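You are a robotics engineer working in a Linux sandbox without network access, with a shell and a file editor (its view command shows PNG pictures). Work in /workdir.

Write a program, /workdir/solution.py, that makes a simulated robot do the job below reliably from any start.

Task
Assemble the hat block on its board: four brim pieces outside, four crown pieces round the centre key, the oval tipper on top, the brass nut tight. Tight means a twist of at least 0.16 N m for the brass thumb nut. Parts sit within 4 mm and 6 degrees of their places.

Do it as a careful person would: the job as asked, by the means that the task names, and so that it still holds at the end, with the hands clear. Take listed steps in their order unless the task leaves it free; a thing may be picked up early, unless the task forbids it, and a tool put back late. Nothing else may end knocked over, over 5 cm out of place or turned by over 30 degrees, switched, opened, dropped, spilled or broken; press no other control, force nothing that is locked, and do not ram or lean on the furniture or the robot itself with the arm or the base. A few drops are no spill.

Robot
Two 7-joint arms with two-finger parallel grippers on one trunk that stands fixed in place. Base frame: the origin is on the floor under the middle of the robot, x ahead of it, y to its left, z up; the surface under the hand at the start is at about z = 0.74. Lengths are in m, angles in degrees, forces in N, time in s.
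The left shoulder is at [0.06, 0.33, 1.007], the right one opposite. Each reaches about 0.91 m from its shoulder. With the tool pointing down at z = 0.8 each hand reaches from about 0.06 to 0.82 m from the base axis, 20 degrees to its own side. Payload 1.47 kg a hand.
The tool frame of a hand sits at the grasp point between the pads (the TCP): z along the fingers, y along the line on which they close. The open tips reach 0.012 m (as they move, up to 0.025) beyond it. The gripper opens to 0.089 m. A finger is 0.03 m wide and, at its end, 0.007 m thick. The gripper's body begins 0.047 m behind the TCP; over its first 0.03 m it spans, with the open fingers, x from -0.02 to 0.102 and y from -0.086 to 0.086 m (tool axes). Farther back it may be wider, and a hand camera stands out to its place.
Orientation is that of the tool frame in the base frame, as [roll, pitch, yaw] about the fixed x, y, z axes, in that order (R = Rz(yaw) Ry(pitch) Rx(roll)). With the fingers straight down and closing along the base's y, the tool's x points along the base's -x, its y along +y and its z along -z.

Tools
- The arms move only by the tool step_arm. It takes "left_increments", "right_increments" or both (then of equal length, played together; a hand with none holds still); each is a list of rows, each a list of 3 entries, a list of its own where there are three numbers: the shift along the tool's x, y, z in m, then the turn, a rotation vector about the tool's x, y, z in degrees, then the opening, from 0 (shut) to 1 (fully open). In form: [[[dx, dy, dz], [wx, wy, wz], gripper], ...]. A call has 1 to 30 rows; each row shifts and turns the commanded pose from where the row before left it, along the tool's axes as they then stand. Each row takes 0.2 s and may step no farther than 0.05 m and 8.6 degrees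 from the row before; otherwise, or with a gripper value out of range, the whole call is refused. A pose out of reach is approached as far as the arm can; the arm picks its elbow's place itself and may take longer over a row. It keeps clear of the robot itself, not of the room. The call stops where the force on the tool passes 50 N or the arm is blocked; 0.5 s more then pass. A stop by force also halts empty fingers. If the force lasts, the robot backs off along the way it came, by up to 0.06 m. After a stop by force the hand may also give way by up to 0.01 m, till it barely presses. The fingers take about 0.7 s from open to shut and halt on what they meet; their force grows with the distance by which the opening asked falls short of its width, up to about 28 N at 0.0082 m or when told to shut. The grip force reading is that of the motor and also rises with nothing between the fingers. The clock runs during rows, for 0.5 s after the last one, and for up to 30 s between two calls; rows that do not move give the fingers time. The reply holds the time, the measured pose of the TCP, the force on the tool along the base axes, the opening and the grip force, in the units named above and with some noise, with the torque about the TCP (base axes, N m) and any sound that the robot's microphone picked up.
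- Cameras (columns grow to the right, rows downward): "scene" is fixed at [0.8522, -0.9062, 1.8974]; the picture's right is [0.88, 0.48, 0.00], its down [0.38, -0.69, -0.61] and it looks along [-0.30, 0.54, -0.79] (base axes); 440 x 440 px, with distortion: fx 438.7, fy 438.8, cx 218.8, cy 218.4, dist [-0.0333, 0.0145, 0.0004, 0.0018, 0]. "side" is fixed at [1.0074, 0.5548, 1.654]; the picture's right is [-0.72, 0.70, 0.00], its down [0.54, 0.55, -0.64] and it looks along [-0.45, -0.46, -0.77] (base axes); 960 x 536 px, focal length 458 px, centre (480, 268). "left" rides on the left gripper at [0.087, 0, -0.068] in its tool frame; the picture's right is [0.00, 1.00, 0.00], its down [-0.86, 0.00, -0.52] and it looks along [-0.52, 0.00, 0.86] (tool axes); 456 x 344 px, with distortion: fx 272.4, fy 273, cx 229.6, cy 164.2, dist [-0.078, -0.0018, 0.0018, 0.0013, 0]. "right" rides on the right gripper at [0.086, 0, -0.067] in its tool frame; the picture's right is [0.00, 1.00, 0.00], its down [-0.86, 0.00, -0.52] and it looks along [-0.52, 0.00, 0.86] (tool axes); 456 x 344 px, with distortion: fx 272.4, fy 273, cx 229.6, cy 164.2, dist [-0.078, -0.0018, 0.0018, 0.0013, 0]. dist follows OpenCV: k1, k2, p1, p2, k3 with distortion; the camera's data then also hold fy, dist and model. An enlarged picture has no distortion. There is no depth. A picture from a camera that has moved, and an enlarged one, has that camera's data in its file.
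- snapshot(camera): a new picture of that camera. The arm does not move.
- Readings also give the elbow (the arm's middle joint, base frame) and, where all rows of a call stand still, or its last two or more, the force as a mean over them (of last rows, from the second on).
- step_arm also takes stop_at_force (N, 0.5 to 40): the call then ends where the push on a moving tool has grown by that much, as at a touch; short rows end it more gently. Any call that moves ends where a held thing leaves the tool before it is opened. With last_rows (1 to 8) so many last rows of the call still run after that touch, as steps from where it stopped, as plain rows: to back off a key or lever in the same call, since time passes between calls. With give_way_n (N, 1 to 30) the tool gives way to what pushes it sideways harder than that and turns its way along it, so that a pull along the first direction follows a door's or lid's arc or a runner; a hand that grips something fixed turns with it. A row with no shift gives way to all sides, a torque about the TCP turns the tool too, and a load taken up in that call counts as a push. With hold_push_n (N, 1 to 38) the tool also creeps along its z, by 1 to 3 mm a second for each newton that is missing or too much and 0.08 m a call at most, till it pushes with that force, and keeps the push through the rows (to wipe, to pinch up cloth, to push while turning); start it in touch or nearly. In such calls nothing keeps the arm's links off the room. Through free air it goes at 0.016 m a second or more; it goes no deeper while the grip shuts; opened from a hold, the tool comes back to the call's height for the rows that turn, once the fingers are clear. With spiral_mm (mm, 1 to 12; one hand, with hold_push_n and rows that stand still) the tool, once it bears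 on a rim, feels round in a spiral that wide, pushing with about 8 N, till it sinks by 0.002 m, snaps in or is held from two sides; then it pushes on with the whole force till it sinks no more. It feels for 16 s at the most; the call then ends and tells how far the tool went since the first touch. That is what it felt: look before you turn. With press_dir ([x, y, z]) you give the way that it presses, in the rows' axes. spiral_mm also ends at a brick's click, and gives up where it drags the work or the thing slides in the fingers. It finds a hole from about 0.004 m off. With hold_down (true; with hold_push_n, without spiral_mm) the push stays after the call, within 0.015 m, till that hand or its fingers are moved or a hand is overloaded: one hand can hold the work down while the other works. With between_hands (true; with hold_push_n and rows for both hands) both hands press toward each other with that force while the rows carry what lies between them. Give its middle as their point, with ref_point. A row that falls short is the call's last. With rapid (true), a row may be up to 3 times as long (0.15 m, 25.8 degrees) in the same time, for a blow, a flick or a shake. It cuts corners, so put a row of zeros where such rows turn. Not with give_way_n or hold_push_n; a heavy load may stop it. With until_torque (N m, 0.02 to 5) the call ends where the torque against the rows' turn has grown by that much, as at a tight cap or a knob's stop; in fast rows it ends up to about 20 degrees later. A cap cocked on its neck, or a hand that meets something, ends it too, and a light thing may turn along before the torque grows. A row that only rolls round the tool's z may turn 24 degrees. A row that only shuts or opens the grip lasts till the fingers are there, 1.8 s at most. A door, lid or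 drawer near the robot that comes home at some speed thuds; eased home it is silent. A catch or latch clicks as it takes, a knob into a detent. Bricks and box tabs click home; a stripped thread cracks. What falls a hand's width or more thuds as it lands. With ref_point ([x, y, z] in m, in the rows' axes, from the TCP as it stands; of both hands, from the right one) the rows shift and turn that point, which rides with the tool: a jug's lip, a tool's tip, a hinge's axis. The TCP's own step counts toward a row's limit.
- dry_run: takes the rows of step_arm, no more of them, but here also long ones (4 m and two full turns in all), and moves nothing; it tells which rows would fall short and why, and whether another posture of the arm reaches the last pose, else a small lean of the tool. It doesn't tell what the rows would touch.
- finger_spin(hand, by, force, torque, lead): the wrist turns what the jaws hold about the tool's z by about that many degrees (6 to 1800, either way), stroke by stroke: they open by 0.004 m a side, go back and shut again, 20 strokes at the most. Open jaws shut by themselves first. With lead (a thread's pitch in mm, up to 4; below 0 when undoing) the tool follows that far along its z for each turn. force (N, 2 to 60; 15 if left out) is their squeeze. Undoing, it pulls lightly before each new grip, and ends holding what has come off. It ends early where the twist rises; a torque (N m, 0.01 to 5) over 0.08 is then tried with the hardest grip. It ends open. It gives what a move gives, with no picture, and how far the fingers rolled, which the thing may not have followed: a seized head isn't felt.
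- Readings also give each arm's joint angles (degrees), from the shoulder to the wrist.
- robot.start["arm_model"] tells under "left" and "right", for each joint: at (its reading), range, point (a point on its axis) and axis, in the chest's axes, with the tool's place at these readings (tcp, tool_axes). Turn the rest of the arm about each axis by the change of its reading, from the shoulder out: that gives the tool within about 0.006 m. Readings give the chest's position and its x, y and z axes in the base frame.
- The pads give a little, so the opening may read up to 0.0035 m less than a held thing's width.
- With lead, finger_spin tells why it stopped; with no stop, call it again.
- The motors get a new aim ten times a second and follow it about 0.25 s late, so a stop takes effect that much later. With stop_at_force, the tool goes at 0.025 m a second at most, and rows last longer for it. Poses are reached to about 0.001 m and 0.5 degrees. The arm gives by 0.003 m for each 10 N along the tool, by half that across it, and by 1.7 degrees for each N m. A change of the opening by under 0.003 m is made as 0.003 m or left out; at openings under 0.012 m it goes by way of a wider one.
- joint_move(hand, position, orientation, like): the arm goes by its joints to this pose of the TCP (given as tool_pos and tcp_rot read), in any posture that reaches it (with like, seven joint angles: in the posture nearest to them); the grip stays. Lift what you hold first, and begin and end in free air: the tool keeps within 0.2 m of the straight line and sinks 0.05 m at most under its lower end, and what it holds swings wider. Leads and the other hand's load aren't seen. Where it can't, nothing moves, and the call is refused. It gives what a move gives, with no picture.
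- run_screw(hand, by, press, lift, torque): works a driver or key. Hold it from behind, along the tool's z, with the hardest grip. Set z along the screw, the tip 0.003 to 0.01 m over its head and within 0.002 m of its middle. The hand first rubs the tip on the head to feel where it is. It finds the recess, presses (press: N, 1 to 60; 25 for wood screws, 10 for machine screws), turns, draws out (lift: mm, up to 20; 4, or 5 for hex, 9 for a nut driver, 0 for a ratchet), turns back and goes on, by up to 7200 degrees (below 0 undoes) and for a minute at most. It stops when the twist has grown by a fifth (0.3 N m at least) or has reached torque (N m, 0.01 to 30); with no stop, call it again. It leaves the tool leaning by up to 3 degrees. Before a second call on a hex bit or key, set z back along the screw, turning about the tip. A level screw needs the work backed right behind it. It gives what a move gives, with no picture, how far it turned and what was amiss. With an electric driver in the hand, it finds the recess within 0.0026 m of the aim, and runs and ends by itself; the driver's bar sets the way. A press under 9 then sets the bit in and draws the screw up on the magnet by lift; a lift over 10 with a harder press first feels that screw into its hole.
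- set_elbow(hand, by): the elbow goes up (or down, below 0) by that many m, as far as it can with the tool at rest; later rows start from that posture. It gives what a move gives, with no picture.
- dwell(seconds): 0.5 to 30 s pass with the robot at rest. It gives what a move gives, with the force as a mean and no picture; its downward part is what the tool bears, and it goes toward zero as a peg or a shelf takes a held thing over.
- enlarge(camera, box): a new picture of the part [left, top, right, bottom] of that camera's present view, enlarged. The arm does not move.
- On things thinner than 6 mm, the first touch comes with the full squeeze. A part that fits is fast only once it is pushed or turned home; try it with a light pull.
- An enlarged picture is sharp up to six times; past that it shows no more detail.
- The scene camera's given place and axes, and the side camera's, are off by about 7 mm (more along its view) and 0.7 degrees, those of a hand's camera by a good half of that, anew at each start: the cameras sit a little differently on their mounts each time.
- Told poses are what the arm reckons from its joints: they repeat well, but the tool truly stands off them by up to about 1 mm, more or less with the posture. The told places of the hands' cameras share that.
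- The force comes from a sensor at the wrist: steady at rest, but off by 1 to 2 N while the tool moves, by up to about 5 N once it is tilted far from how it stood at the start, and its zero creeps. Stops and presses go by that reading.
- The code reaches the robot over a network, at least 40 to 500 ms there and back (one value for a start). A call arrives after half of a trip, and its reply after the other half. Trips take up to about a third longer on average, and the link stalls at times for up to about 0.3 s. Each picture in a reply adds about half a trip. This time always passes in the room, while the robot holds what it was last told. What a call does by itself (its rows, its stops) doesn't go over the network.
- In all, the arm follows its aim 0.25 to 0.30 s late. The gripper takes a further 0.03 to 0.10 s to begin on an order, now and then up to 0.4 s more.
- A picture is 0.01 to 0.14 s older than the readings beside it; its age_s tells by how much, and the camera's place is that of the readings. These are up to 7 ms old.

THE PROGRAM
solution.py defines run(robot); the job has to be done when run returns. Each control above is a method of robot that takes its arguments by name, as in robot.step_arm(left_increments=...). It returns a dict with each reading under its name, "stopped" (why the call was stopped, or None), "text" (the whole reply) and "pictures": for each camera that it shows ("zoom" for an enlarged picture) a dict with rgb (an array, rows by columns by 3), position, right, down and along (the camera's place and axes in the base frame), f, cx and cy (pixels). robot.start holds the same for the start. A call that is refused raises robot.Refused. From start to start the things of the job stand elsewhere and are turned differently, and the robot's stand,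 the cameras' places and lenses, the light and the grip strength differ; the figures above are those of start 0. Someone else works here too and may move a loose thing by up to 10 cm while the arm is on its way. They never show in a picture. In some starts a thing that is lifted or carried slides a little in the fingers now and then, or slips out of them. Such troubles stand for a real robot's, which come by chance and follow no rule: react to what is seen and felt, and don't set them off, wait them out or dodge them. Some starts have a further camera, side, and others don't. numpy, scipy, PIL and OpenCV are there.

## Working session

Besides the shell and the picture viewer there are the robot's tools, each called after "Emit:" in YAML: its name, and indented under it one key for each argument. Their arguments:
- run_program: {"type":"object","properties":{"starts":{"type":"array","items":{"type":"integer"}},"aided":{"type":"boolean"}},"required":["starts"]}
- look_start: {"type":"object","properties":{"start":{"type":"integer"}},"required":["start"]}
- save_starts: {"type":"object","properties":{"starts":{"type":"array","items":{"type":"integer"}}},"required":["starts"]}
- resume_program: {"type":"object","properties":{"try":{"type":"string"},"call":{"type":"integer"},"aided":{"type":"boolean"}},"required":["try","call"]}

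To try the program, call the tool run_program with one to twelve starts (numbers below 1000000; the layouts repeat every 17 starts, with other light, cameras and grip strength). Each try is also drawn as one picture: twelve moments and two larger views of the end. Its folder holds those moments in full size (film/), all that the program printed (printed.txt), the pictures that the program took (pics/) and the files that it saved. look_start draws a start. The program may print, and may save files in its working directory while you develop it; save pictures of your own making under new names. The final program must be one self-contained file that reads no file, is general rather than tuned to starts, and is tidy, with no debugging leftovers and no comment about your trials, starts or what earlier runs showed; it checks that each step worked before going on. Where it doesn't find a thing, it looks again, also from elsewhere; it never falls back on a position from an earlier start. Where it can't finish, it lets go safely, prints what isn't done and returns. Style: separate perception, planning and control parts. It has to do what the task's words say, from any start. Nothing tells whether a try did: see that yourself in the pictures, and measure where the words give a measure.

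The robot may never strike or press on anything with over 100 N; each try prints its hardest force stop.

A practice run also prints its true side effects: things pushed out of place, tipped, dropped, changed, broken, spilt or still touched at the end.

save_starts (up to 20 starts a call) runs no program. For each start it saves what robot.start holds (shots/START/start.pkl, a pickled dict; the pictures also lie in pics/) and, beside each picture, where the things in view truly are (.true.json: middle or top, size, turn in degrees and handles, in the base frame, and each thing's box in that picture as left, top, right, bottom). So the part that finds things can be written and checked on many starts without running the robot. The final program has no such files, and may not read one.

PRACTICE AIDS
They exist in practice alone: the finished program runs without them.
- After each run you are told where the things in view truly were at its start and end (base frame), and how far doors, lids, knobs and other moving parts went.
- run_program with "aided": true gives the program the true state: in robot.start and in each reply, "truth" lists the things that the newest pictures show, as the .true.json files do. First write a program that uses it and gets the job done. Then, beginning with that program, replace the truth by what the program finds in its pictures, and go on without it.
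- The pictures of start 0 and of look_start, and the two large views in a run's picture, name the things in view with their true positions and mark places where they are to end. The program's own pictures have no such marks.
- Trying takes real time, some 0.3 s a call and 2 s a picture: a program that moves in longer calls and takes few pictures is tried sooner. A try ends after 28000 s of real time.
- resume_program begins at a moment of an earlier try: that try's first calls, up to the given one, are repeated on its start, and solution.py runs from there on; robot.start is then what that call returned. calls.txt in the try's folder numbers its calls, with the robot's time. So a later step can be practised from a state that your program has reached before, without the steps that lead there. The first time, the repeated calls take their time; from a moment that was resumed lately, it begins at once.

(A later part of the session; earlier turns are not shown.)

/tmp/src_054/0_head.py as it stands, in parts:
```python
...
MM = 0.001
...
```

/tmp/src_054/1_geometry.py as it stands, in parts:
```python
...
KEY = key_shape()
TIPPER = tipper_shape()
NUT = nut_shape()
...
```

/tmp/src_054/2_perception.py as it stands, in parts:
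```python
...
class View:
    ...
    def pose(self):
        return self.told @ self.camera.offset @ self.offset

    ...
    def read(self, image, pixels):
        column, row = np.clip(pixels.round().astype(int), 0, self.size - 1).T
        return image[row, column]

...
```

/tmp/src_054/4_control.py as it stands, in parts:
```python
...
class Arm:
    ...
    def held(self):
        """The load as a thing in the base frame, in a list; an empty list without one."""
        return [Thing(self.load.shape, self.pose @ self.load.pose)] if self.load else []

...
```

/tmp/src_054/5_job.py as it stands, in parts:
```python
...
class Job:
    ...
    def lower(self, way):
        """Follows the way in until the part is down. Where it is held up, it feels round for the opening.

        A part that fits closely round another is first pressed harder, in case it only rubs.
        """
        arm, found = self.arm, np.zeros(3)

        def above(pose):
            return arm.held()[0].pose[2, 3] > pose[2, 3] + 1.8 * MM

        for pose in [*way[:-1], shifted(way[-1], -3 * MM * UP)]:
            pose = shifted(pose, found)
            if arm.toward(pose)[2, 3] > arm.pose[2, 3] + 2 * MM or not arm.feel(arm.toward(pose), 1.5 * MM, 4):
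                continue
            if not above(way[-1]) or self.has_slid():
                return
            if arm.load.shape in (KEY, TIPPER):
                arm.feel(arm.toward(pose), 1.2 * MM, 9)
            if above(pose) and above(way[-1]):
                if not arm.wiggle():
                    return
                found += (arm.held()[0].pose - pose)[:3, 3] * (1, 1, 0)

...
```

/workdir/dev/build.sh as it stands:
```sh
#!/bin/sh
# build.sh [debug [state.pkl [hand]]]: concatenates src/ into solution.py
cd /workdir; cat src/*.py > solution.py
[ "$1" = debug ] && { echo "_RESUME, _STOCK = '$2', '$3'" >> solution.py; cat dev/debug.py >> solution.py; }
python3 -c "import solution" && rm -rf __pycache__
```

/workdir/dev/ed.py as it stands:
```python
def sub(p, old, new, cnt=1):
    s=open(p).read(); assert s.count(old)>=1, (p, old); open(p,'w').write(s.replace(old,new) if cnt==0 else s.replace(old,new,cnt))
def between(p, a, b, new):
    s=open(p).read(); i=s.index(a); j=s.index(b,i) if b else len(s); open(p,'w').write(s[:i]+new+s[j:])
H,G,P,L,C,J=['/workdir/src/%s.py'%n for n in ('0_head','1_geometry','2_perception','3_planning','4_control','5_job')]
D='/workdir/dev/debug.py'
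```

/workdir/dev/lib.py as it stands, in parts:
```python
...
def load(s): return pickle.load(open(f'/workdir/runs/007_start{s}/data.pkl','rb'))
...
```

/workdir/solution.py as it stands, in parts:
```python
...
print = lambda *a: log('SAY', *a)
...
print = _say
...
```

```bash
cd /workdir && python3 - <<'E'
exec(open('/workdir/dev/ed.py').read())
sub(J,"        A part that fits closely round another is first pressed harder, in case it only rubs.\n",
      "        A part that fits closely round another, or is below the lips, is first pressed harder, in case it only rubs.\n")
sub(J,"""        def above(pose):
            return arm.held()[0].pose[2, 3] > pose[2, 3] + 1.8 * MM
""","""        def above(pose, margin=1.8 * MM):
            return arm.held()[0].pose[2, 3] > pose[2, 3] + margin
""")
sub(J,"            if arm.load.shape in (KEY, TIPPER):\n","            if arm.load.shape in (KEY, TIPPER) or arm.load.shape is not NUT and not above(way[-1], 5.5 * MM):\n")
E
sed -n '/def lower/,/def leave_seated/p' src/5_job.py; awk 'length>120 {print FILENAME": "FNR": "length}' src/*.py; sh() { awk -v a=$2 -v b=$3 '{n=substr($1,2)+0} n>=a && n<=b' runs/$1/printed.txt | grep -v "stopped\|square\|TRUTH\|asm\|feel  " | sed 's/ e (.*) \[/ [/; s/ cpu .*//; s/spin .*first touch/spin/' | cut -c1-${4:-175}; echo; }; sh 055_start135 518 590 90; grep "INSP" runs/055_start135/printed.txt | grep "^\[5[01]\|^\[47" | sed 's/.*sbp([^)]*) scp/scp/' | tail -1
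```

```text
    def lower(self, way):
        """Follows the way in until the part is down. Where it is held up, it feels round for the opening.

        A part that fits closely round another, or is below the lips, is first pressed harder, in case it only rubs.
        """
        arm, found = self.arm, np.zeros(3)

        def above(pose, margin=1.8 * MM):
            return arm.held()[0].pose[2, 3] > pose[2, 3] + margin

        for pose in [*way[:-1], shifted(way[-1], -3 * MM * UP)]:
            pose = shifted(pose, found)
            if arm.toward(pose)[2, 3] > arm.pose[2, 3] + 2 * MM or not arm.feel(arm.toward(pose), 1.5 * MM, 4):
                continue
            if not above(way[-1]) or self.has_slid():
                return
            if arm.load.shape in (KEY, TIPPER) or arm.load.shape is not NUT and not above(way[-1], 5.5 * MM):
                arm.feel(arm.toward(pose), 1.2 * MM, 9)
            if above(pose) and above(way[-1]):
                if not arm.wiggle():
                    return
                found += (arm.held()[0].pose - pose)[:3, 3] * (1, 1, 0)

    def leave_seated(self, thing):
[522 893]   feel TOUCH (0.5 0.6 8.1|0.3 0.2 -0.3) [-0.2  0.  -0.4] [47.4, 18.8, -0.2, 89.4
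[523 893]   held 0.72 (-0.1 0.4 -1.8|0.0 0.2 -0.0)
[524 897]   feel TOUCH (-0.7 0.6 7.6|0.2 -0.4 0.1) [-0.2 -0.2 -0.2] [47.4, 18.4, 0.0, 90.1
[525 914]   spin: [-0.0021, -0.0006, -0.0004]'] None
[526 915]   WIGGLE False [1.1 2.4 4.7]
[527 915]   held 0.76 (0.1 0.7 -1.8|0.0 -0.8 0.0)
[527 915] SAY The centre key did not go in; trying again.
[530 917]   held 0.73 (-0.8 0.7 -1.4|-0.0 0.6 0.0)
[533 927]   feel TOUCH (0.1 0.4 7.5|-0.0 -0.1 0.0) [-0.1  0.2 -0.3] [46.1, 18.9, 1.8, 87.0
[534 927]   held 0.76 (-0.8 0.5 -0.7|-0.0 0.9 0.0)
[535 931]   feel TOUCH (0.5 0.5 7.5|0.0 0.0 0.0) [-0.2  0.3 -0.3] [46.0, 18.9, 1.9, 86.9, 
[537 938]   WIGGLE True [-0.4 -0.1 -0.6]
[538 940]   feel TOUCH (-0.0 -0.1 7.4|0.1 -0.2 0.1) [-0.2  0.  -0.2] [45.6, 18.7, 2.4, 89.
[539 940]   held 0.79 (-0.1 0.4 -1.5|-0.0 -0.1 0.0)
[540 943]   feel TOUCH (0.0 0.4 7.3|-0.1 0.0 -0.0) [-0.2 -0.1  0.1] [45.6, 18.8, 2.5, 89.5
[541 960]   spin: [-0.0021, -0.0019, -0.0001]'] None
[542 962]   WIGGLE False [0.5 2.2 4.7]
[543 962]   held 0.73 (-0.1 0.6 -2.0|-0.0 0.3 -0.0)
[543 962] SAY The centre key did not go in; trying again.
[546 964]   held 0.72 (0.1 1.1 -2.5|-0.0 1.2 0.0)
[548 970]   feel TOUCH (0.3 0.0 8.0|-0.0 0.1 -0.0) [-0.5  0.1 -2.6] [44.4, 19.5, 4.1, 83.0
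[549 970]   held 0.73 (-0.3 0.6 -1.6|-0.0 1.4 -0.0)
[551 976]   feel TOUCH (0.3 0.4 8.8|0.1 -0.0 0.0) [-0.4  0.1 -0.4] [44.2, 19.5, 4.2, 86.0,
[552 976]   held 0.75 (-0.3 0.7 -1.8|0.0 1.3 -0.0)
[553 980]   feel TOUCH (0.7 0.7 8.7|0.0 0.0 0.0) [-0.3  0.2 -0.2] [44.2, 19.6, 4.3, 85.9, 
[555 986]   WIGGLE True [-0.6 -0.3 -0.6]
[556 987]   feel TOUCH (-0.1 0.0 9.4|-0.1 0.1 -0.1) [-0.4 -0.1 -0.6] [43.9, 20.2, 4.6, 87.
[557 987]   held 0.70 (0.2 0.6 -2.5|-0.0 0.7 -0.0)
[558 991]   feel TOUCH (-0.1 0.0 9.3|-0.0 -0.1 0.0) [-0.2  0.  -0.5] [43.8, 20.1, 4.7, 87.
[559 1014]   spin: [-0.0019, -0.0003, -0.08]'] None
[560 1015]   WIGGLE True [ 1.1  3.  -3.4]
[561 1017]   feel TOUCH (0.1 0.2 6.8|0.0 0.1 -0.1) [ 0.5  2.  -3.1] [42.5, 23.1, 6.0, 97.6
[562 1017]   held 0.74 (-0.3 0.6 -2.6|-0.0 -0.1 -0.0)
[564 1022]   feel TOUCH (-0.1 -0.1 3.4|-0.0 0.0 0.0) [ 0.6  1.7 -2.3] [42.5, 24.0, 6.1, 98
[565 1022]   held 0.87 (0.1 0.7 -4.6|0.0 4.2 -0.0)
[565 1022] SAY The centre key did not go in; trying again.
[568 1025]   held 0.78 (-1.3 0.7 -2.3|-0.0 2.7 0.0)
[573 1038]   feel TOUCH (0.1 0.8 8.1|0.1 0.1 0.0) [-0.8  0.  -0.2] [42.1, 21.0, 7.4, 86.1,
[574 1038]   held 0.70 (-0.8 0.7 -2.3|0.0 1.7 -0.0)
[575 1041]   feel TOUCH (-0.3 0.8 8.1|0.1 -0.2 0.1) [-0.5  0.5 -0.2] [42.1, 20.7, 7.5, 86.
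[576 1058]   spin: [-0.0012, -0.0013, -0.0797]'] None
[577 1059]   WIGGLE True [-1.  -2.4 -2.1]
[579 1064]   feel TOUCH (0.5 0.2 3.4|0.2 0.1 -0.1) [-0.3 -0.4 -0.4] [41.3, 24.8, 8.0, 97.3
[580 1064]   held 0.80 (-1.5 0.5 -1.2|-0.0 0.3 -0.0)
[581 1066]   gap 28.6 -> 28.8 [-0.5  0.4 -0.5]
[590 1073] INSP 0.87 0.82 0.85 0.88 0.87 0.82 0.90 0.74 0.74 TRUE board [0.445, 0.088] -93
[590 1073] PLAN tipper right at [ 0.286 -0.176] c0.0 p0 r0 g(-0,0) o74 seat[0.45 0.09]

scp(0.4 -1.6 -0.3|0 t0) scp(-0.7 1.3 -0.3|0 t0) lcp(-0.8 -1.2 -0.3|0 t0) lcp(0.1 0.8 -0.3|0 t0)
```

```bash
cd /workdir && python3 - <<'E'
exec(open('/workdir/dev/ed.py').read())
sub(J,"        arm, found = self.arm, np.zeros(3)\n","        arm, shape, found = self.arm, self.arm.load.shape, np.zeros(3)\n")
sub(J,"            if arm.load.shape in (KEY, TIPPER) or arm.load.shape is not NUT and not above(way[-1], 5.5 * MM):\n",
      "            if shape in (KEY, TIPPER) or (shape is not NUT and not above(way[-1], 5.5 * MM)):\n")
E
dev/build.sh; wc -l solution.py; grep -n -i "truth\|open(\|pickle\|debug\|import\|trial\b\|start [0-9]" solution.py | cut -c1-110; tail -12 solution.py; cp solution.py /tmp/solution_final_a.py; rm -rf /tmp/src_056; cp -r src /tmp/src_056
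cat > dev/judge.py <<'E'
"""judge.py < text: offsets of the parts from their places, from the 'truly, at the end' lines"""
import sys,re,numpy as np
MID={'long brim piece':(0,92.8),'short brim piece':(119.1,0),'short crown piece':(63.7,0),'long crown piece':(0,54.2),'centre key block':(0,0),'oval tipper':(0,0),'brass thumb nut':(0,0)}
Z={'long brim piece':.771,'short brim piece':.771,'short crown piece':.81,'long crown piece':.81,'centre key block':.818,'oval tipper':.87,'brass thumb nut':.891}
def judge(line):
    T=[(n.strip(),np.array(eval(c)),float(y)) for n,c,y in re.findall(r'[:;] ([a-z ]+) middle (\[.*?\]), turned (-?[\d.]+)',line)]
    b=[t for t in T if t[0]=='block board'][0]; a=np.radians(b[2]); R=np.array([[np.cos(a),np.sin(a)],[-np.sin(a),np.cos(a)]]); d=[];r=[]
    for n,c,y in T:
        if n in MID:
            p=R@(c-b[1])[:2]*1e3; d.append(np.hypot(min(np.linalg.norm(p*s-MID[n]) for s in (1,-1)),(c[2]-Z[n])*1e3))
            if 'nut' not in n: r.append(abs((y-b[2]+90)%180-90))
    return len(d),max(d),max(r)
if __name__=='__main__':
    for l in sys.stdin:
        if 'at the end' in l: print('%d parts, worst %.1f mm %.0f deg'%judge(l))
E
ls runs/055_start144 | grep -v "^o[0-9]\|^state"
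```

```text
2503 solution.py
7:import copy
8:import itertools
9:from collections import Counter
10:from functools import cached_property, lru_cache, partial
12:import cv2
13:import numpy as np
14:from scipy.ndimage import gaussian_filter1d, uniform_filter
15:from scipy.spatial import ConvexHull
16:from scipy.spatial.transform import Rotation
885:            trial = middles + shifts, Rotation.from_rotvec(spins * 2 / shape.radius) * Rotation.from_quat(
886:            marks = rate(*trial)
888:            middles[better], turns[better], scores[better] = trial[0][better], trial[1].as_quat()[better],
969:        for _, thing in sorted(trials, key=lambda trial: -trial[0]):
999:        trials = sorted(trials, key=lambda trial: -trial[0])[:4]
1005:    return max(trials, key=lambda trial: trial[0], default=(0, None))
1026:    for trial in trials:
1029:        trial()
        self.inspect()
        self.tight = True


def run(robot):
    job = Job(robot)
    try:
        job.work()
    except Impasse as impasse:
        print(f"Giving up, because {impasse}.")
    finally:
        job.finish()
calls.txt
film
film.png
pics
printed.txt
solution.py
views.pkl
```

Emit:
run_program:
  starts: [209,210,211,212,213,214,215,216,217,218,219,220]
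  aided: false

```text
start 209: the program ran to its end; ended at 1207 s after 514 calls; force stops 0; side effects: none; picture: runs/056_start209/film.png
truly, at the start (base frame, m): block board middle [0.476, 0.145, 0.817], turned -3.0 degrees; long brim piece middle [0.358, 0.454, 0.751], turned -88.0 degrees; long brim piece middle [0.492, 0.469, 0.751], turned -102.0 degrees; short brim piece middle [0.695, 0.345, 0.751], turned 90.0 degrees; short brim piece middle [0.804, 0.545, 0.751], turned 5.0 degrees; short crown piece middle [0.44, -0.073, 0.79], turned -109.0 degrees; short crown piece middle [0.466, -0.169, 0.79], turned -29.0 degrees; long crown piece middle [0.619, -0.177, 0.79], turned -28.0 degrees; long crown piece middle [0.614, -0.333, 0.79], turned 151.0 degrees; centre key block middle [0.388, -0.342, 0.798], turned 158.0 degrees; oval tipper middle [0.316, -0.101, 0.75], turned -95.0 degrees; brass thumb nut middle [0.403, -0.263, 0.75], turned -170.0 degrees; blocked hat middle [0.81, 0.15, 0.792], turned -90.0 degrees
truly, at the end (base frame, m): block board middle [0.476, 0.145, 0.817], turned -3.0 degrees; long brim piece middle [0.481, 0.238, 0.771], turned -3.0 degrees; long brim piece middle [0.471, 0.053, 0.771], turned 177.0 degrees; short brim piece middle [0.595, 0.14, 0.771], turned -3.0 degrees; short brim piece middle [0.357, 0.15, 0.771], turned 177.0 degrees; short crown piece middle [0.412, 0.148, 0.81], turned 177.0 degrees; short crown piece middle [0.54, 0.141, 0.81], turned -3.0 degrees; long crown piece middle [0.478, 0.2, 0.81], turned -3.0 degrees; long crown piece middle [0.473, 0.091, 0.81], turned 177.0 degrees; centre key block middle [0.475, 0.146, 0.818], turned 176.0 degrees; oval tipper middle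 [0.476, 0.147, 0.87], turned 176.0 degrees; brass thumb nut middle [0.476, 0.145, 0.891], turned 147.0 degrees
The centre key did not go in; trying again.
The hat block is assembled and its nut is tight.

start 210: the program ran to its end; ended at 1226 s after 543 calls; force stops 0; side effects: none; picture: runs/056_start210/film.png
truly, at the start (base frame, m): block board middle [0.5, -0.02, 0.817], turned -90.0 degrees; long brim piece middle [0.372, 0.318, 0.751], turned 94.0 degrees; long brim piece middle [0.527, 0.302, 0.751], turned -94.0 degrees; short brim piece middle [0.684, 0.236, 0.751], turned 33.0 degrees; short brim piece middle [0.869, 0.302, 0.751], turned 143.0 degrees; short crown piece middle [0.39, -0.553, 0.79], turned -137.0 degrees; short crown piece middle [0.474, -0.26, 0.79], turned -47.0 degrees; long crown piece middle [0.666, -0.293, 0.79], turned 147.0 degrees; long crown piece middle [0.665, -0.501, 0.79], turned 27.0 degrees; centre key block middle [0.515, -0.479, 0.798], turned -97.0 degrees; oval tipper middle [0.355, -0.287, 0.75], turned -100.0 degrees; brass thumb nut middle [0.386, -0.43, 0.75], turned 27.0 degrees
truly, at the end (base frame, m): block board middle [0.5, -0.02, 0.817], turned -90.0 degrees; long brim piece middle [0.408, -0.02, 0.771], turned 90.0 degrees; long brim piece middle [0.592, -0.02, 0.771], turned -89.0 degrees; short brim piece middle [0.5, 0.099, 0.771], turned 90.0 degrees; short brim piece middle [0.5, -0.14, 0.771], turned -91.0 degrees; short crown piece middle [0.5, -0.084, 0.81], turned -90.0 degrees; short crown piece middle [0.5, 0.044, 0.81], turned 90.0 degrees; long crown piece middle [0.555, -0.02, 0.81], turned -90.0 degrees; long crown piece middle [0.445, -0.02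, 0.81], turned 90.0 degrees; centre key block middle [0.5, -0.02, 0.818], turned 90.0 degrees; oval tipper middle [0.499, -0.02, 0.87], turned -89.0 degrees; brass thumb nut middle [0.5, -0.02, 0.891], turned 79.0 degrees
Looking again, because the short brim piece is not where it was.
The hat block is assembled and its nut is tight.

start 211: the program ran to its end; ended at 1116 s after 599 calls; force stops 0; side effects: none; picture: runs/056_start211/film.png
truly, at the start (base frame, m): block board middle [0.436, 0.053, 0.817], turned -93.0 degrees; long brim piece middle [0.347, 0.428, 0.751], turned -93.0 degrees; long brim piece middle [0.494, 0.446, 0.751], turned -97.0 degrees; short brim piece middle [0.701, 0.269, 0.751], turned -100.0 degrees; short brim piece middle [0.674, 0.504, 0.751], turned 31.0 degrees; short crown piece middle [0.448, -0.194, 0.79], turned -67.0 degrees; short crown piece middle [0.425, -0.299, 0.79], turned 105.0 degrees; long crown piece middle [0.617, -0.185, 0.79], turned -15.0 degrees; long crown piece middle [0.687, -0.368, 0.79], turned 49.0 degrees; centre key block middle [0.484, -0.429, 0.798], turned -7.0 degrees; oval tipper middle [0.345, -0.262, 0.75], turned -92.0 degrees; brass thumb nut middle [0.386, -0.391, 0.75], turned 81.0 degrees; blocked hat middle [0.81, 0.05, 0.792], turned -90.0 degrees
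truly, at the end (base frame, m): block board middle [0.436, 0.053, 0.817], turned -93.0 degrees; long brim piece middle [0.343, 0.058, 0.771], turned 87.0 degrees; long brim piece middle [0.528, 0.049, 0.771], turned -93.0 degrees; short brim piece middle [0.43, -0.066, 0.771], turned -93.0 degrees; short brim piece middle [0.443, 0.173, 0.771], turned 87.0 degrees; short crown piece middle [0.439, 0.118, 0.81], turned 87.0 degrees; short crown piece middle [0.433, -0.011, 0.81], turned -93.0 degrees; long crown piece middle [0.381, 0.057, 0.81], turned 87.0 degrees; long crown piece middle [0.491, 0.051, 0.81], turned -93.0 degrees; centre key block middle [0.435, 0.053, 0.818], turned 87.0 degrees; oval tipper middle [0.435, 0.053, 0.87], turned -93.0 degrees; brass thumb nut middle [0.436, 0.053, 0.891], turned 85.0 degrees
Looking again, because the short brim piece is not where it was.
Looking again, because the part left the fingers.
Looking again, because the part left the fingers.
The hat block is assembled and its nut is tight.

start 212: the program ran to its end; ended at 1266 s after 606 calls; force stops 0; side effects: none; picture: runs/056_start212/film.png
truly, at the start (base frame, m): block board middle [0.596, 0.098, 0.817], turned -99.0 degrees; long brim piece middle [0.413, 0.444, 0.751], turned 91.0 degrees; long brim piece middle [0.558, 0.457, 0.751], turned -72.0 degrees; short brim piece middle [0.822, 0.369, 0.751], turned 67.0 degrees; short brim piece middle [0.742, 0.55, 0.751], turned -138.0 degrees; short crown piece middle [0.519, -0.149, 0.79], turned -86.0 degrees; short crown piece middle [0.518, -0.291, 0.79], turned 54.0 degrees; long crown piece middle [0.774, -0.133, 0.79], turned 175.0 degrees; long crown piece middle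 [0.702, -0.272, 0.79], turned -161.0 degrees; centre key block middle [0.704, -0.408, 0.798], turned 123.0 degrees; oval tipper middle [0.378, -0.202, 0.75], turned 113.0 degrees; brass thumb nut middle [0.521, -0.39, 0.75], turned -144.0 degrees
truly, at the end (base frame, m): block board middle [0.596, 0.098, 0.817], turned -99.0 degrees; long brim piece middle [0.688, 0.082, 0.771], turned -100.0 degrees; long brim piece middle [0.505, 0.112, 0.771], turned 81.0 degrees; short brim piece middle [0.614, 0.215, 0.771], turned 81.0 degrees; short brim piece middle [0.577, -0.02, 0.771], turned -99.0 degrees; short crown piece middle [0.586, 0.034, 0.81], turned -99.0 degrees; short crown piece middle [0.606, 0.161, 0.81], turned 81.0 degrees; long crown piece middle [0.65, 0.089, 0.81], turned -99.0 degrees; long crown piece middle [0.542, 0.106, 0.81], turned 81.0 degrees; centre key block middle [0.597, 0.098, 0.818], turned -99.0 degrees; oval tipper middle [0.598, 0.098, 0.87], turned -99.0 degrees; brass thumb nut middle [0.596, 0.098, 0.891], turned -102.0 degrees
Looking again, because the part left the fingers.
Looking again, because the part left the fingers.
The hat block is assembled and its nut is tight.

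start 213: the program ran to its end; ended at 1001 s after 500 calls; force stops 0; side effects: none; picture: runs/056_start213/film.png
truly, at the start (base frame, m): block board middle [0.442, 0.112, 0.817], turned -94.0 degrees; long brim piece middle [0.349, 0.51, 0.751], turned -100.0 degrees; long brim piece middle [0.477, 0.45, 0.751], turned -92.0 degrees; short brim piece middle [0.682, 0.335, 0.751], turned -86.0 degrees; short brim piece middle [0.65, 0.499, 0.751], turned 75.0 degrees; short crown piece middle [0.655, -0.112, 0.79], turned -136.0 degrees; short crown piece middle [0.521, -0.131, 0.79], turned -110.0 degrees; long crown piece middle [0.546, -0.411, 0.79], turned 169.0 degrees; long crown piece middle [0.645, -0.244, 0.79], turned 178.0 degrees; centre key block middle [0.5, -0.233, 0.798], turned -67.0 degrees; oval tipper middle [0.354, -0.174, 0.75], turned -122.0 degrees; brass thumb nut middle [0.392, -0.353, 0.75], turned 50.0 degrees
truly, at the end (base frame, m): block board middle [0.442, 0.112, 0.817], turned -94.0 degrees; long brim piece middle [0.349, 0.118, 0.771], turned 87.0 degrees; long brim piece middle [0.534, 0.106, 0.771], turned -94.0 degrees; short brim piece middle [0.434, -0.008, 0.771], turned -94.0 degrees; short brim piece middle [0.449, 0.231, 0.771], turned 86.0 degrees; short crown piece middle [0.438, 0.048, 0.81], turned -94.0 degrees; short crown piece middle [0.447, 0.176, 0.81], turned 86.0 degrees; long crown piece middle [0.497, 0.108, 0.81], turned -94.0 degrees; long crown piece middle [0.388, 0.116, 0.81], turned 86.0 degrees; centre key block middle [0.442, 0.112, 0.818], turned 86.0 degrees; oval tipper middle [0.442, 0.113, 0.87], turned -93.0 degrees; brass thumb nut middle [0.442, 0.112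, 0.891], turned 88.0 degrees
The hat block is assembled and its nut is tight.

start 214: the program ran to its end; ended at 1165 s after 492 calls; force stops 0; side effects: none; picture: runs/056_start214/film.png
truly, at the start (base frame, m): block board middle [0.424, 0.085, 0.817], turned 87.0 degrees; long brim piece middle [0.28, 0.425, 0.751], turned -89.0 degrees; long brim piece middle [0.442, 0.442, 0.751], turned 94.0 degrees; short brim piece middle [0.677, 0.389, 0.751], turned 92.0 degrees; short brim piece middle [0.617, 0.567, 0.751], turned 124.0 degrees; short crown piece middle [0.448, -0.162, 0.79], turned 49.0 degrees; short crown piece middle [0.294, -0.43, 0.79], turned 95.0 degrees; long crown piece middle [0.634, -0.151, 0.79], turned -173.0 degrees; long crown piece middle [0.533, -0.292, 0.79], turned -179.0 degrees; centre key block middle [0.377, -0.343, 0.798], turned -83.0 degrees; oval tipper middle [0.317, -0.168, 0.75], turned -86.0 degrees; brass thumb nut middle [0.23, 0.036, 0.75], turned 138.0 degrees; blocked hat middle [0.76, 0.1, 0.792], turned -90.0 degrees
truly, at the end (base frame, m): block board middle [0.424, 0.085, 0.817], turned 87.0 degrees; long brim piece middle [0.331, 0.09, 0.771], turned 87.0 degrees; long brim piece middle [0.516, 0.08, 0.771], turned -93.0 degrees; short brim piece middle [0.43, 0.205, 0.771], turned 87.0 degrees; short brim piece middle [0.417, -0.033, 0.771], turned -93.0 degrees; short crown piece middle [0.428, 0.15, 0.81], turned 87.0 degrees; short crown piece middle [0.42, 0.021, 0.81], turned -93.0 degrees; long crown piece middle [0.369, 0.088, 0.81], turned 87.0 degrees; long crown piece middle [0.479, 0.082, 0.81], turned -94.0 degrees; centre key block middle [0.424,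 0.085, 0.818], turned 87.0 degrees; oval tipper middle [0.424, 0.085, 0.87], turned -93.0 degrees; brass thumb nut middle [0.424, 0.085, 0.891], turned 172.0 degrees
The hat block is assembled and its nut is tight.

start 215: the program ran to its end; ended at 980 s after 489 calls; force stops 0; side effects: none; picture: runs/056_start215/film.png
truly, at the start (base frame, m): block board middle [0.486, 0.167, 0.817], turned -90.0 degrees; long brim piece middle [0.392, 0.544, 0.751], turned -96.0 degrees; long brim piece middle [0.525, 0.503, 0.751], turned -91.0 degrees; short brim piece middle [0.7, 0.425, 0.751], turned 98.0 degrees; short brim piece middle [0.699, 0.577, 0.751], turned 74.0 degrees; short crown piece middle [0.488, -0.046, 0.79], turned -84.0 degrees; short crown piece middle [0.454, -0.137, 0.79], turned -76.0 degrees; long crown piece middle [0.642, -0.066, 0.79], turned 14.0 degrees; long crown piece middle [0.56, -0.25, 0.79], turned 72.0 degrees; centre key block middle [0.431, -0.303, 0.798], turned 8.0 degrees; oval tipper middle [0.348, -0.101, 0.75], turned -92.0 degrees; brass thumb nut middle [0.364, -0.22, 0.75], turned -119.0 degrees
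truly, at the end (base frame, m): block board middle [0.486, 0.167, 0.817], turned -90.0 degrees; long brim piece middle [0.393, 0.167, 0.771], turned 90.0 degrees; long brim piece middle [0.578, 0.168, 0.771], turned -89.0 degrees; short brim piece middle [0.485, 0.287, 0.771], turned 90.0 degrees; short brim piece middle [0.486, 0.048, 0.771], turned -89.0 degrees; short crown piece middle [0.486, 0.103, 0.81], turned -89.0 degrees; short crown piece middle [0.485, 0.232, 0.81], turned 91.0 degrees; long crown piece middle [0.431, 0.167, 0.81], turned 91.0 degrees; long crown piece middle [0.54, 0.168, 0.81], turned -89.0 degrees; centre key block middle [0.486, 0.167, 0.818], turned 90.0 degrees; oval tipper middle [0.485, 0.167, 0.87], turned -89.0 degrees; brass thumb nut middle [0.486, 0.167, 0.891], turned -83.0 degrees
The hat block is assembled and its nut is tight.

start 216: the program ran to its end; ended at 1460 s after 768 calls; force stops 0; side effects: none; picture: runs/056_start216/film.png
truly, at the start (base frame, m): block board middle [0.407, 0.122, 0.817], turned -88.0 degrees; long brim piece middle [0.289, 0.462, 0.751], turned 84.0 degrees; long brim piece middle [0.42, 0.43, 0.751], turned -84.0 degrees; short brim piece middle [0.663, 0.416, 0.751], turned -113.0 degrees; short brim piece middle [0.638, 0.568, 0.751], turned -73.0 degrees; short crown piece middle [0.361, -0.125, 0.79], turned -89.0 degrees; short crown piece middle [0.664, -0.067, 0.79], turned 57.0 degrees; long crown piece middle [0.493, -0.154, 0.79], turned -120.0 degrees; long crown piece middle [0.397, -0.386, 0.79], turned 97.0 degrees; centre key block middle [0.635, -0.339, 0.798], turned -54.0 degrees; oval tipper middle [0.253, -0.182, 0.75], turned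 -141.0 degrees; brass thumb nut middle [0.314, -0.317, 0.75], turned -91.0 degrees; blocked hat middle [0.76, 0.15, 0.792], turned -90.0 degrees
truly, at the end (base frame, m): block board middle [0.407, 0.122, 0.817], turned -88.0 degrees; long brim piece middle [0.5, 0.124, 0.771], turned -89.0 degrees; long brim piece middle [0.314, 0.118, 0.771], turned 92.0 degrees; short brim piece middle [0.403, 0.242, 0.771], turned 92.0 degrees; short brim piece middle [0.411, 0.004, 0.771], turned -88.0 degrees; short crown piece middle [0.408, 0.058, 0.81], turned -88.0 degrees; short crown piece middle [0.405, 0.187, 0.81], turned 92.0 degrees; long crown piece middle [0.462, 0.124, 0.81], turned -88.0 degrees; long crown piece middle [0.352, 0.121, 0.81], turned 92.0 degrees; centre key block middle [0.407, 0.123, 0.818], turned 91.0 degrees; oval tipper middle [0.407, 0.123, 0.87], turned -88.0 degrees; brass thumb nut middle [0.407, 0.122, 0.891], turned -84.0 degrees
Looking again, because the long crown piece is not where it was.
Looking again, because the long crown piece has to be gripped anew.
Looking again, because the long crown piece has to be gripped anew.
Looking again, because the part left the fingers.
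Looking again, because the long crown piece has to be gripped anew.
The hat block is assembled and its nut is tight.

start 217: the program ran to its end; ended at 1086 s after 494 calls; force stops 0; side effects: none; picture: runs/056_start217/film.png
truly, at the start (base frame, m): block board middle [0.45, -0.02, 0.817], turned -90.0 degrees; long brim piece middle [0.336, 0.331, 0.751], turned -102.0 degrees; long brim piece middle [0.524, 0.321, 0.751], turned -112.0 degrees; short brim piece middle [0.837, 0.275, 0.751], turned 92.0 degrees; short brim piece middle [0.612, 0.534, 0.751], turned -92.0 degrees; short crown piece middle [0.531, -0.327, 0.79], turned 151.0 degrees; short crown piece middle [0.362, -0.373, 0.79], turned 179.0 degrees; long crown piece middle [0.665, -0.231, 0.79], turned -177.0 degrees; long crown piece middle [0.746, -0.374, 0.79], turned -54.0 degrees; centre key block middle [0.558, -0.54, 0.798], turned -49.0 degrees; oval tipper middle [0.325, -0.261, 0.75], turned -56.0 degrees; brass thumb nut middle [0.29, -0.489, 0.75], turned 0.0 degrees
truly, at the end (base frame, m): block board middle [0.45, -0.02, 0.817], turned -90.0 degrees; long brim piece middle [0.543, -0.02, 0.771], turned -90.0 degrees; long brim piece middle [0.357, -0.02, 0.771], turned 90.0 degrees; short brim piece middle [0.451, 0.1, 0.771], turned 90.0 degrees; short brim piece middle [0.45, -0.139, 0.771], turned -89.0 degrees; short crown piece middle [0.45, 0.044, 0.81], turned 90.0 degrees; short crown piece middle [0.45, -0.085, 0.81], turned -90.0 degrees; long crown piece middle [0.505, -0.02, 0.81], turned -90.0 degrees; long crown piece middle [0.395, -0.02, 0.81], turned 90.0 degrees; centre key block middle [0.45, -0.019, 0.818], turned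 90.0 degrees; oval tipper middle [0.451, -0.02, 0.87], turned 91.0 degrees; brass thumb nut middle [0.45, -0.02, 0.891], turned 70.0 degrees
The hat block is assembled and its nut is tight.

start 218: the program ran to its end; ended at 1452 s after 628 calls; force stops 1, the hardest at 50 N; side effects: none; picture: runs/056_start218/film.png
truly, at the start (base frame, m): block board middle [0.466, 0.082, 0.817], turned -89.0 degrees; long brim piece middle [0.352, 0.431, 0.751], turned -95.0 degrees; long brim piece middle [0.5, 0.392, 0.751], turned 92.0 degrees; short brim piece middle [0.759, 0.392, 0.751], turned 85.0 degrees; short brim piece middle [0.648, 0.488, 0.751], turned -88.0 degrees; short crown piece middle [0.413, -0.164, 0.79], turned -54.0 degrees; short crown piece middle [0.325, -0.327, 0.79], turned -84.0 degrees; long crown piece middle [0.604, -0.156, 0.79], turned 24.0 degrees; long crown piece middle [0.647, -0.388, 0.79], turned -57.0 degrees; centre key block middle [0.375, -0.442, 0.798], turned 87.0 degrees; oval tipper middle [0.31, -0.181, 0.75], turned -104.0 degrees; brass thumb nut middle [0.469, -0.309, 0.75], turned 122.0 degrees; blocked hat middle [0.81, 0.1, 0.792], turned -90.0 degrees
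truly, at the end (base frame, m): block board middle [0.466, 0.082, 0.817], turned -89.0 degrees; long brim piece middle [0.374, 0.082, 0.771], turned 90.0 degrees; long brim piece middle [0.56, 0.086, 0.771], turned -88.0 degrees; short brim piece middle [0.464, 0.202, 0.771], turned 91.0 degrees; short brim piece middle [0.468, -0.037, 0.771], turned -89.0 degrees; short crown piece middle [0.465, 0.146, 0.81], turned 91.0 degrees; short crown piece middle [0.467, 0.018, 0.81], turned -89.0 degrees; long crown piece middle [0.411, 0.082, 0.81], turned 91.0 degrees; long crown piece middle [0.521, 0.083, 0.81], turned -89.0 degrees; centre key block middle [0.467, 0.082, 0.818], turned -89.0 degrees; oval tipper middle [0.467, 0.082, 0.87], turned -89.0 degrees; brass thumb nut middle [0.466, 0.082, 0.891], turned 61.0 degrees
Looking again, because the part left the fingers.
Looking again, because the part left the fingers.
Looking again, because a stroke was stopped (stopped in row 4 (right hand): the force on the tool passed its limit at 50 N (the readings are from after the stop); the commanded pose is now the measured one).
The hat block is assembled and its nut is tight.

start 219: the program ran to its end; ended at 1006 s after 509 calls; force stops 0; side effects: none; picture: runs/056_start219/film.png
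truly, at the start (base frame, m): block board middle [0.479, 0.132, 0.817], turned 173.0 degrees; long brim piece middle [0.352, 0.47, 0.751], turned -91.0 degrees; long brim piece middle [0.484, 0.494, 0.751], turned -82.0 degrees; short brim piece middle [0.669, 0.433, 0.751], turned 85.0 degrees; short brim piece middle [0.652, 0.607, 0.751], turned 93.0 degrees; short crown piece middle [0.431, -0.174, 0.79], turned 122.0 degrees; short crown piece middle [0.617, -0.332, 0.79], turned -150.0 degrees; long crown piece middle [0.589, -0.093, 0.79], turned 9.0 degrees; long crown piece middle [0.686, -0.239, 0.79], turned -6.0 degrees; centre key block middle [0.363, -0.368, 0.798], turned -116.0 degrees; oval tipper middle [0.321, -0.189, 0.75], turned 101.0 degrees; brass thumb nut middle [0.511, -0.194, 0.75], turned -9.0 degrees; blocked hat middle [0.81, 0.15, 0.792], turned -90.0 degrees
truly, at the end (base frame, m): block board middle [0.479, 0.132, 0.817], turned 173.0 degrees; long brim piece middle [0.469, 0.04, 0.771], turned 173.0 degrees; long brim piece middle [0.49, 0.225, 0.771], turned -6.0 degrees; short brim piece middle [0.599, 0.118, 0.771], turned -7.0 degrees; short brim piece middle [0.361, 0.146, 0.771], turned 174.0 degrees; short crown piece middle [0.544, 0.125, 0.81], turned -6.0 degrees; short crown piece middle [0.415, 0.139, 0.81], turned 173.0 degrees; long crown piece middle [0.474, 0.077, 0.81], turned 174.0 degrees; long crown piece middle [0.486, 0.186, 0.81], turned -7.0 degrees; centre key block middle [0.479, 0.132, 0.818], turned 173.0 degrees; oval tipper middle [0.479, 0.132, 0.87], turned -7.0 degrees; brass thumb nut middle [0.479, 0.132, 0.891], turned 1.0 degrees
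The centre key did not go in; trying again.
The hat block is assembled and its nut is tight.

start 220: the program ran to its end; ended at 966 s after 519 calls; force stops 0; side effects: none; picture: runs/056_start220/film.png
truly, at the start (base frame, m): block board middle [0.445, 0.088, 0.817], turned -93.0 degrees; long brim piece middle [0.29, 0.403, 0.751], turned -96.0 degrees; long brim piece middle [0.434, 0.399, 0.751], turned -89.0 degrees; short brim piece middle [0.634, 0.364, 0.751], turned 65.0 degrees; short brim piece middle [0.595, 0.576, 0.751], turned 84.0 degrees; short crown piece middle [0.414, -0.137, 0.79], turned -107.0 degrees; short crown piece middle [0.386, -0.24, 0.79], turned 79.0 degrees; long crown piece middle [0.576, -0.129, 0.79], turned -3.0 degrees; long crown piece middle [0.538, -0.301, 0.79], turned -1.0 degrees; centre key block middle [0.426, -0.455, 0.798], turned -114.0 degrees; oval tipper middle [0.286, -0.176, 0.75], turned -108.0 degrees; brass thumb nut middle [0.383, -0.355, 0.75], turned 102.0 degrees; blocked hat middle [0.76, 0.1, 0.792], turned -90.0 degrees
truly, at the end (base frame, m): block board middle [0.445, 0.088, 0.817], turned -93.0 degrees; long brim piece middle [0.352, 0.091, 0.771], turned 87.0 degrees; long brim piece middle [0.537, 0.083, 0.771], turned -93.0 degrees; short brim piece middle [0.451, 0.207, 0.771], turned 87.0 degrees; short brim piece middle [0.438, -0.031, 0.771], turned -93.0 degrees; short crown piece middle [0.441, 0.023, 0.81], turned -93.0 degrees; short crown piece middle [0.449, 0.152, 0.81], turned 87.0 degrees; long crown piece middle [0.499, 0.085, 0.81], turned -93.0 degrees; long crown piece middle [0.39, 0.09, 0.81], turned 87.0 degrees; centre key block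 middle [0.445, 0.088, 0.818], turned -93.0 degrees; oval tipper middle [0.445, 0.087, 0.87], turned -93.0 degrees; brass thumb nut middle [0.445, 0.088, 0.891], turned 71.0 degrees
Looking again, because the long brim piece is not where it was.
The hat block is assembled and its nut is tight.
```

```bash
cd /workdir; cmp solution.py runs/056_start209/solution.py && echo same; cat > /tmp/ends.py <<'E'
import numpy as np
MID=[(0,92.8)]*2+[(119.1,0)]*2+[(63.7,0)]*2+[(0,54.2)]*2+[(0,0)]*3
E={209:"476 145 -3|481 238 -3|471 53 177|595 140 -3|357 150 177|412 148 177|540 141 -3|478 200 -3|473 91 177|475 146 176|476 147 176|476 145 -3",
210:"500 -20 -90|408 -20 90|592 -20 -89|500 99 90|500 -140 -91|500 -84 -90|500 44 90|555 -20 -90|445 -20 90|500 -20 90|499 -20 -89|500 -20 90",
211:"436 53 -93|343 58 87|528 49 -93|430 -66 -93|443 173 87|439 118 87|433 -11 -93|381 57 87|491 51 -93|435 53 87|435 53 -93|436 53 87",
212:"596 98 -99|688 82 -100|505 112 81|614 215 81|577 -20 -99|586 34 -99|606 161 81|650 89 -99|542 106 81|597 98 -99|598 98 -99|596 98 -99",
213:"442 112 -94|349 118 87|534 106 -94|434 -8 -94|449 231 86|438 48 -94|447 176 86|497 108 -94|388 116 86|442 112 86|442 113 -93|442 112 86",
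214:"424 85 87|331 90 87|516 80 -93|430 205 87|417 -33 -93|428 150 87|420 21 -93|369 88 87|479 82 -94|424 85 87|424 85 -93|424 85 87",
215:"486 167 -90|393 167 90|578 168 -89|485 287 90|486 48 -89|486 103 -89|485 232 91|431 167 91|540 168 -89|486 167 90|485 167 -89|486 167 90",
216:"407 122 -88|500 124 -89|314 118 92|403 242 92|411 4 -88|408 58 -88|405 187 92|462 124 -88|352 121 92|407 123 91|407 123 -88|407 122 -88",
217:"450 -20 -90|543 -20 -90|357 -20 90|451 100 90|450 -139 -89|450 44 90|450 -85 -90|505 -20 -90|395 -20 90|450 -19 90|451 -20 91|450 -20 90",
218:"466 82 -89|374 82 90|560 86 -88|464 202 91|468 -37 -89|465 146 91|467 18 -89|411 82 91|521 83 -89|467 82 -89|467 82 -89|466 82 -89",
219:"479 132 173|469 40 173|490 225 -6|599 118 -7|361 146 174|544 125 -6|415 139 173|474 77 174|486 186 -7|479 132 173|479 132 -7|479 132 173",
220:"445 88 -93|352 91 87|537 83 -93|451 207 87|438 -31 -93|441 23 -93|449 152 87|499 85 -93|390 90 87|445 88 -93|445 87 -93|445 88 -93"}
for s,t in E.items():
    b,*P=[np.array(x.split(),float) for x in t.split('|')]; a=np.radians(b[2]); R=np.array([[np.cos(a),np.sin(a)],[-np.sin(a),np.cos(a)]])
    print(s,'%.1f mm'%max(min(np.linalg.norm(R@(p-b)[:2]*k-m) for k in(1,-1)) for p,m in zip(P,MID)),'%.0f deg'%max(abs((p[2]-b[2]+90)%180-90) for p in P),end='; ')
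E
python3 /tmp/ends.py; echo; grep -c "left the fingers" runs/056_*/printed.txt | tr '\n' ' ' | sed 's#runs/056_start##g; s#/printed.txt##g'; echo; head -3 runs/056_start218/calls.txt | cut -c1-200; grep -n -i "thud\|limit" runs/056_*/calls.txt | cut -c1-160 | head; ls runs/056_start218/film | tr '\n' ' '
```

```text
same
209 2.0 mm 1 deg; 210 1.0 mm 1 deg; 211 1.5 mm 0 deg; 212 2.0 mm 1 deg; 213 1.3 mm 1 deg; 214 1.5 mm 1 deg; 215 1.6 mm 1 deg; 216 1.4 mm 1 deg; 217 1.3 mm 1 deg; 218 2.7 mm 1 deg; 219 2.0 mm 1 deg; 220 1.9 mm 0 deg; 
209:0 210:0 211:2 212:2 213:0 214:0 215:0 216:1 217:0 218:2 219:0 220:0 
1 3.8 s joint_move
2 5.2 s step_arm
3 11.2 s joint_move
00_0s.png 01_35s.png 02_74s.png 03_166s.png 04_233s.png 05_338s.png 06_469s.png 07_645s.png 08_840s.png 09_1036s.png 10_1211s.png 11_1452s.png 
```

```bash
cd /workdir && cmp solution.py runs/056_start209/solution.py && echo same && python -c "import ast;ast.parse(open('solution.py').read());print('parses')" && grep -nE "open\(|truth|pickle|imwrite|np\.save|TODO|debug" solution.py | head; for d in runs/056_*; do echo "== $d"; tail -n 4 $d/printed.txt; done; ls runs/056_start218
```

```text
same
parses
== runs/056_start209
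The centre key did not go in; trying again.
The hat block is assembled and its nut is tight.
== runs/056_start210
Looking again, because the short brim piece is not where it was.
The hat block is assembled and its nut is tight.
== runs/056_start211
Looking again, because the short brim piece is not where it was.
Looking again, because the part left the fingers.
Looking again, because the part left the fingers.
The hat block is assembled and its nut is tight.
== runs/056_start212
Looking again, because the part left the fingers.
Looking again, because the part left the fingers.
The hat block is assembled and its nut is tight.
== runs/056_start213
The hat block is assembled and its nut is tight.
== runs/056_start214
The hat block is assembled and its nut is tight.
== runs/056_start215
The hat block is assembled and its nut is tight.
== runs/056_start216
Looking again, because the long crown piece has to be gripped anew.
Looking again, because the part left the fingers.
Looking again, because the long crown piece has to be gripped anew.
The hat block is assembled and its nut is tight.
== runs/056_start217
The hat block is assembled and its nut is tight.
== runs/056_start218
Looking again, because the part left the fingers.
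Looking again, because the part left the fingers.
Looking again, because a stroke was stopped (stopped in row 4 (right hand): the force on the tool passed its limit at 50 N (the readings are from after the stop); the commanded pose is now the measured one).
The hat block is assembled and its nut is tight.
== runs/056_start219
The centre key did not go in; trying again.
The hat block is assembled and its nut is tight.
== runs/056_start220
Looking again, because the long brim piece is not where it was.
The hat block is assembled and its nut is tight.
calls.txt
film
film.png
pics
printed.txt
solution.py
```

View /workdir/runs/056_start218/film.png

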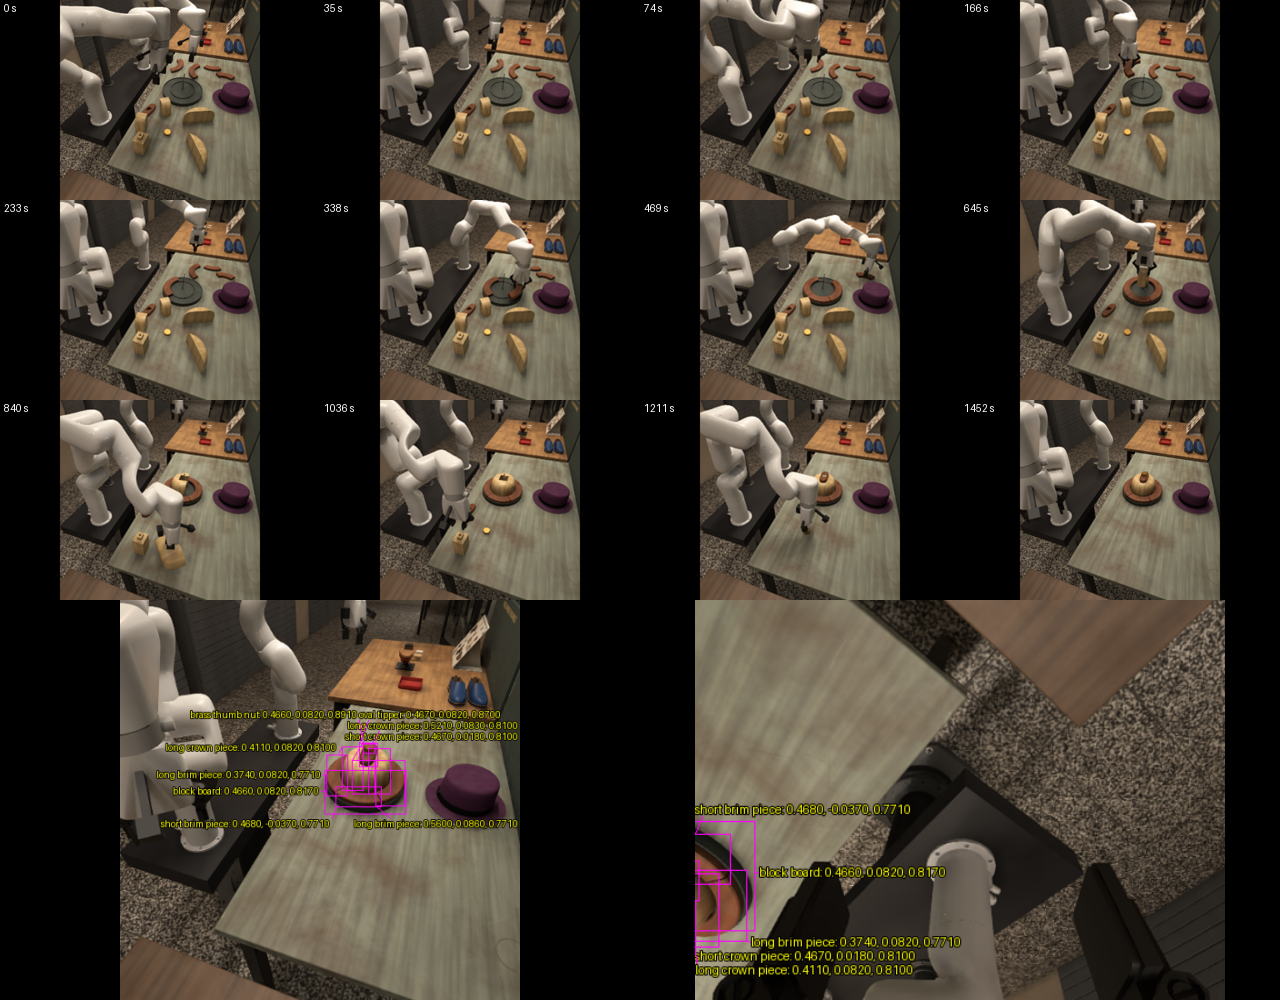

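```bash
cd /workdir && grep -H . runs/056_*/printed.txt | grep -v "is assembled" | sed 's#runs/056_##; s#/printed.txt##' | cut -c1-130 | sort | uniq -c; grep -l "is assembled" runs/056_*/printed.txt | wc -l
```

```text
      1 start209:The centre key did not go in; trying again.
      1 start210:Looking again, because the short brim piece is not where it was.
      2 start211:Looking again, because the part left the fingers.
      1 start211:Looking again, because the short brim piece is not where it was.
      2 start212:Looking again, because the part left the fingers.
      3 start216:Looking again, because the long crown piece has to be gripped anew.
      1 start216:Looking again, because the long crown piece is not where it was.
      1 start216:Looking again, because the part left the fingers.
      1 start218:Looking again, because a stroke was stopped (stopped in row 4 (right hand): the force on the tool passed its limit at 50 
      2 start218:Looking again, because the part left the fingers.
      1 start219:The centre key did not go in; trying again.
      1 start220:Looking again, because the long brim piece is not where it was.
12
```

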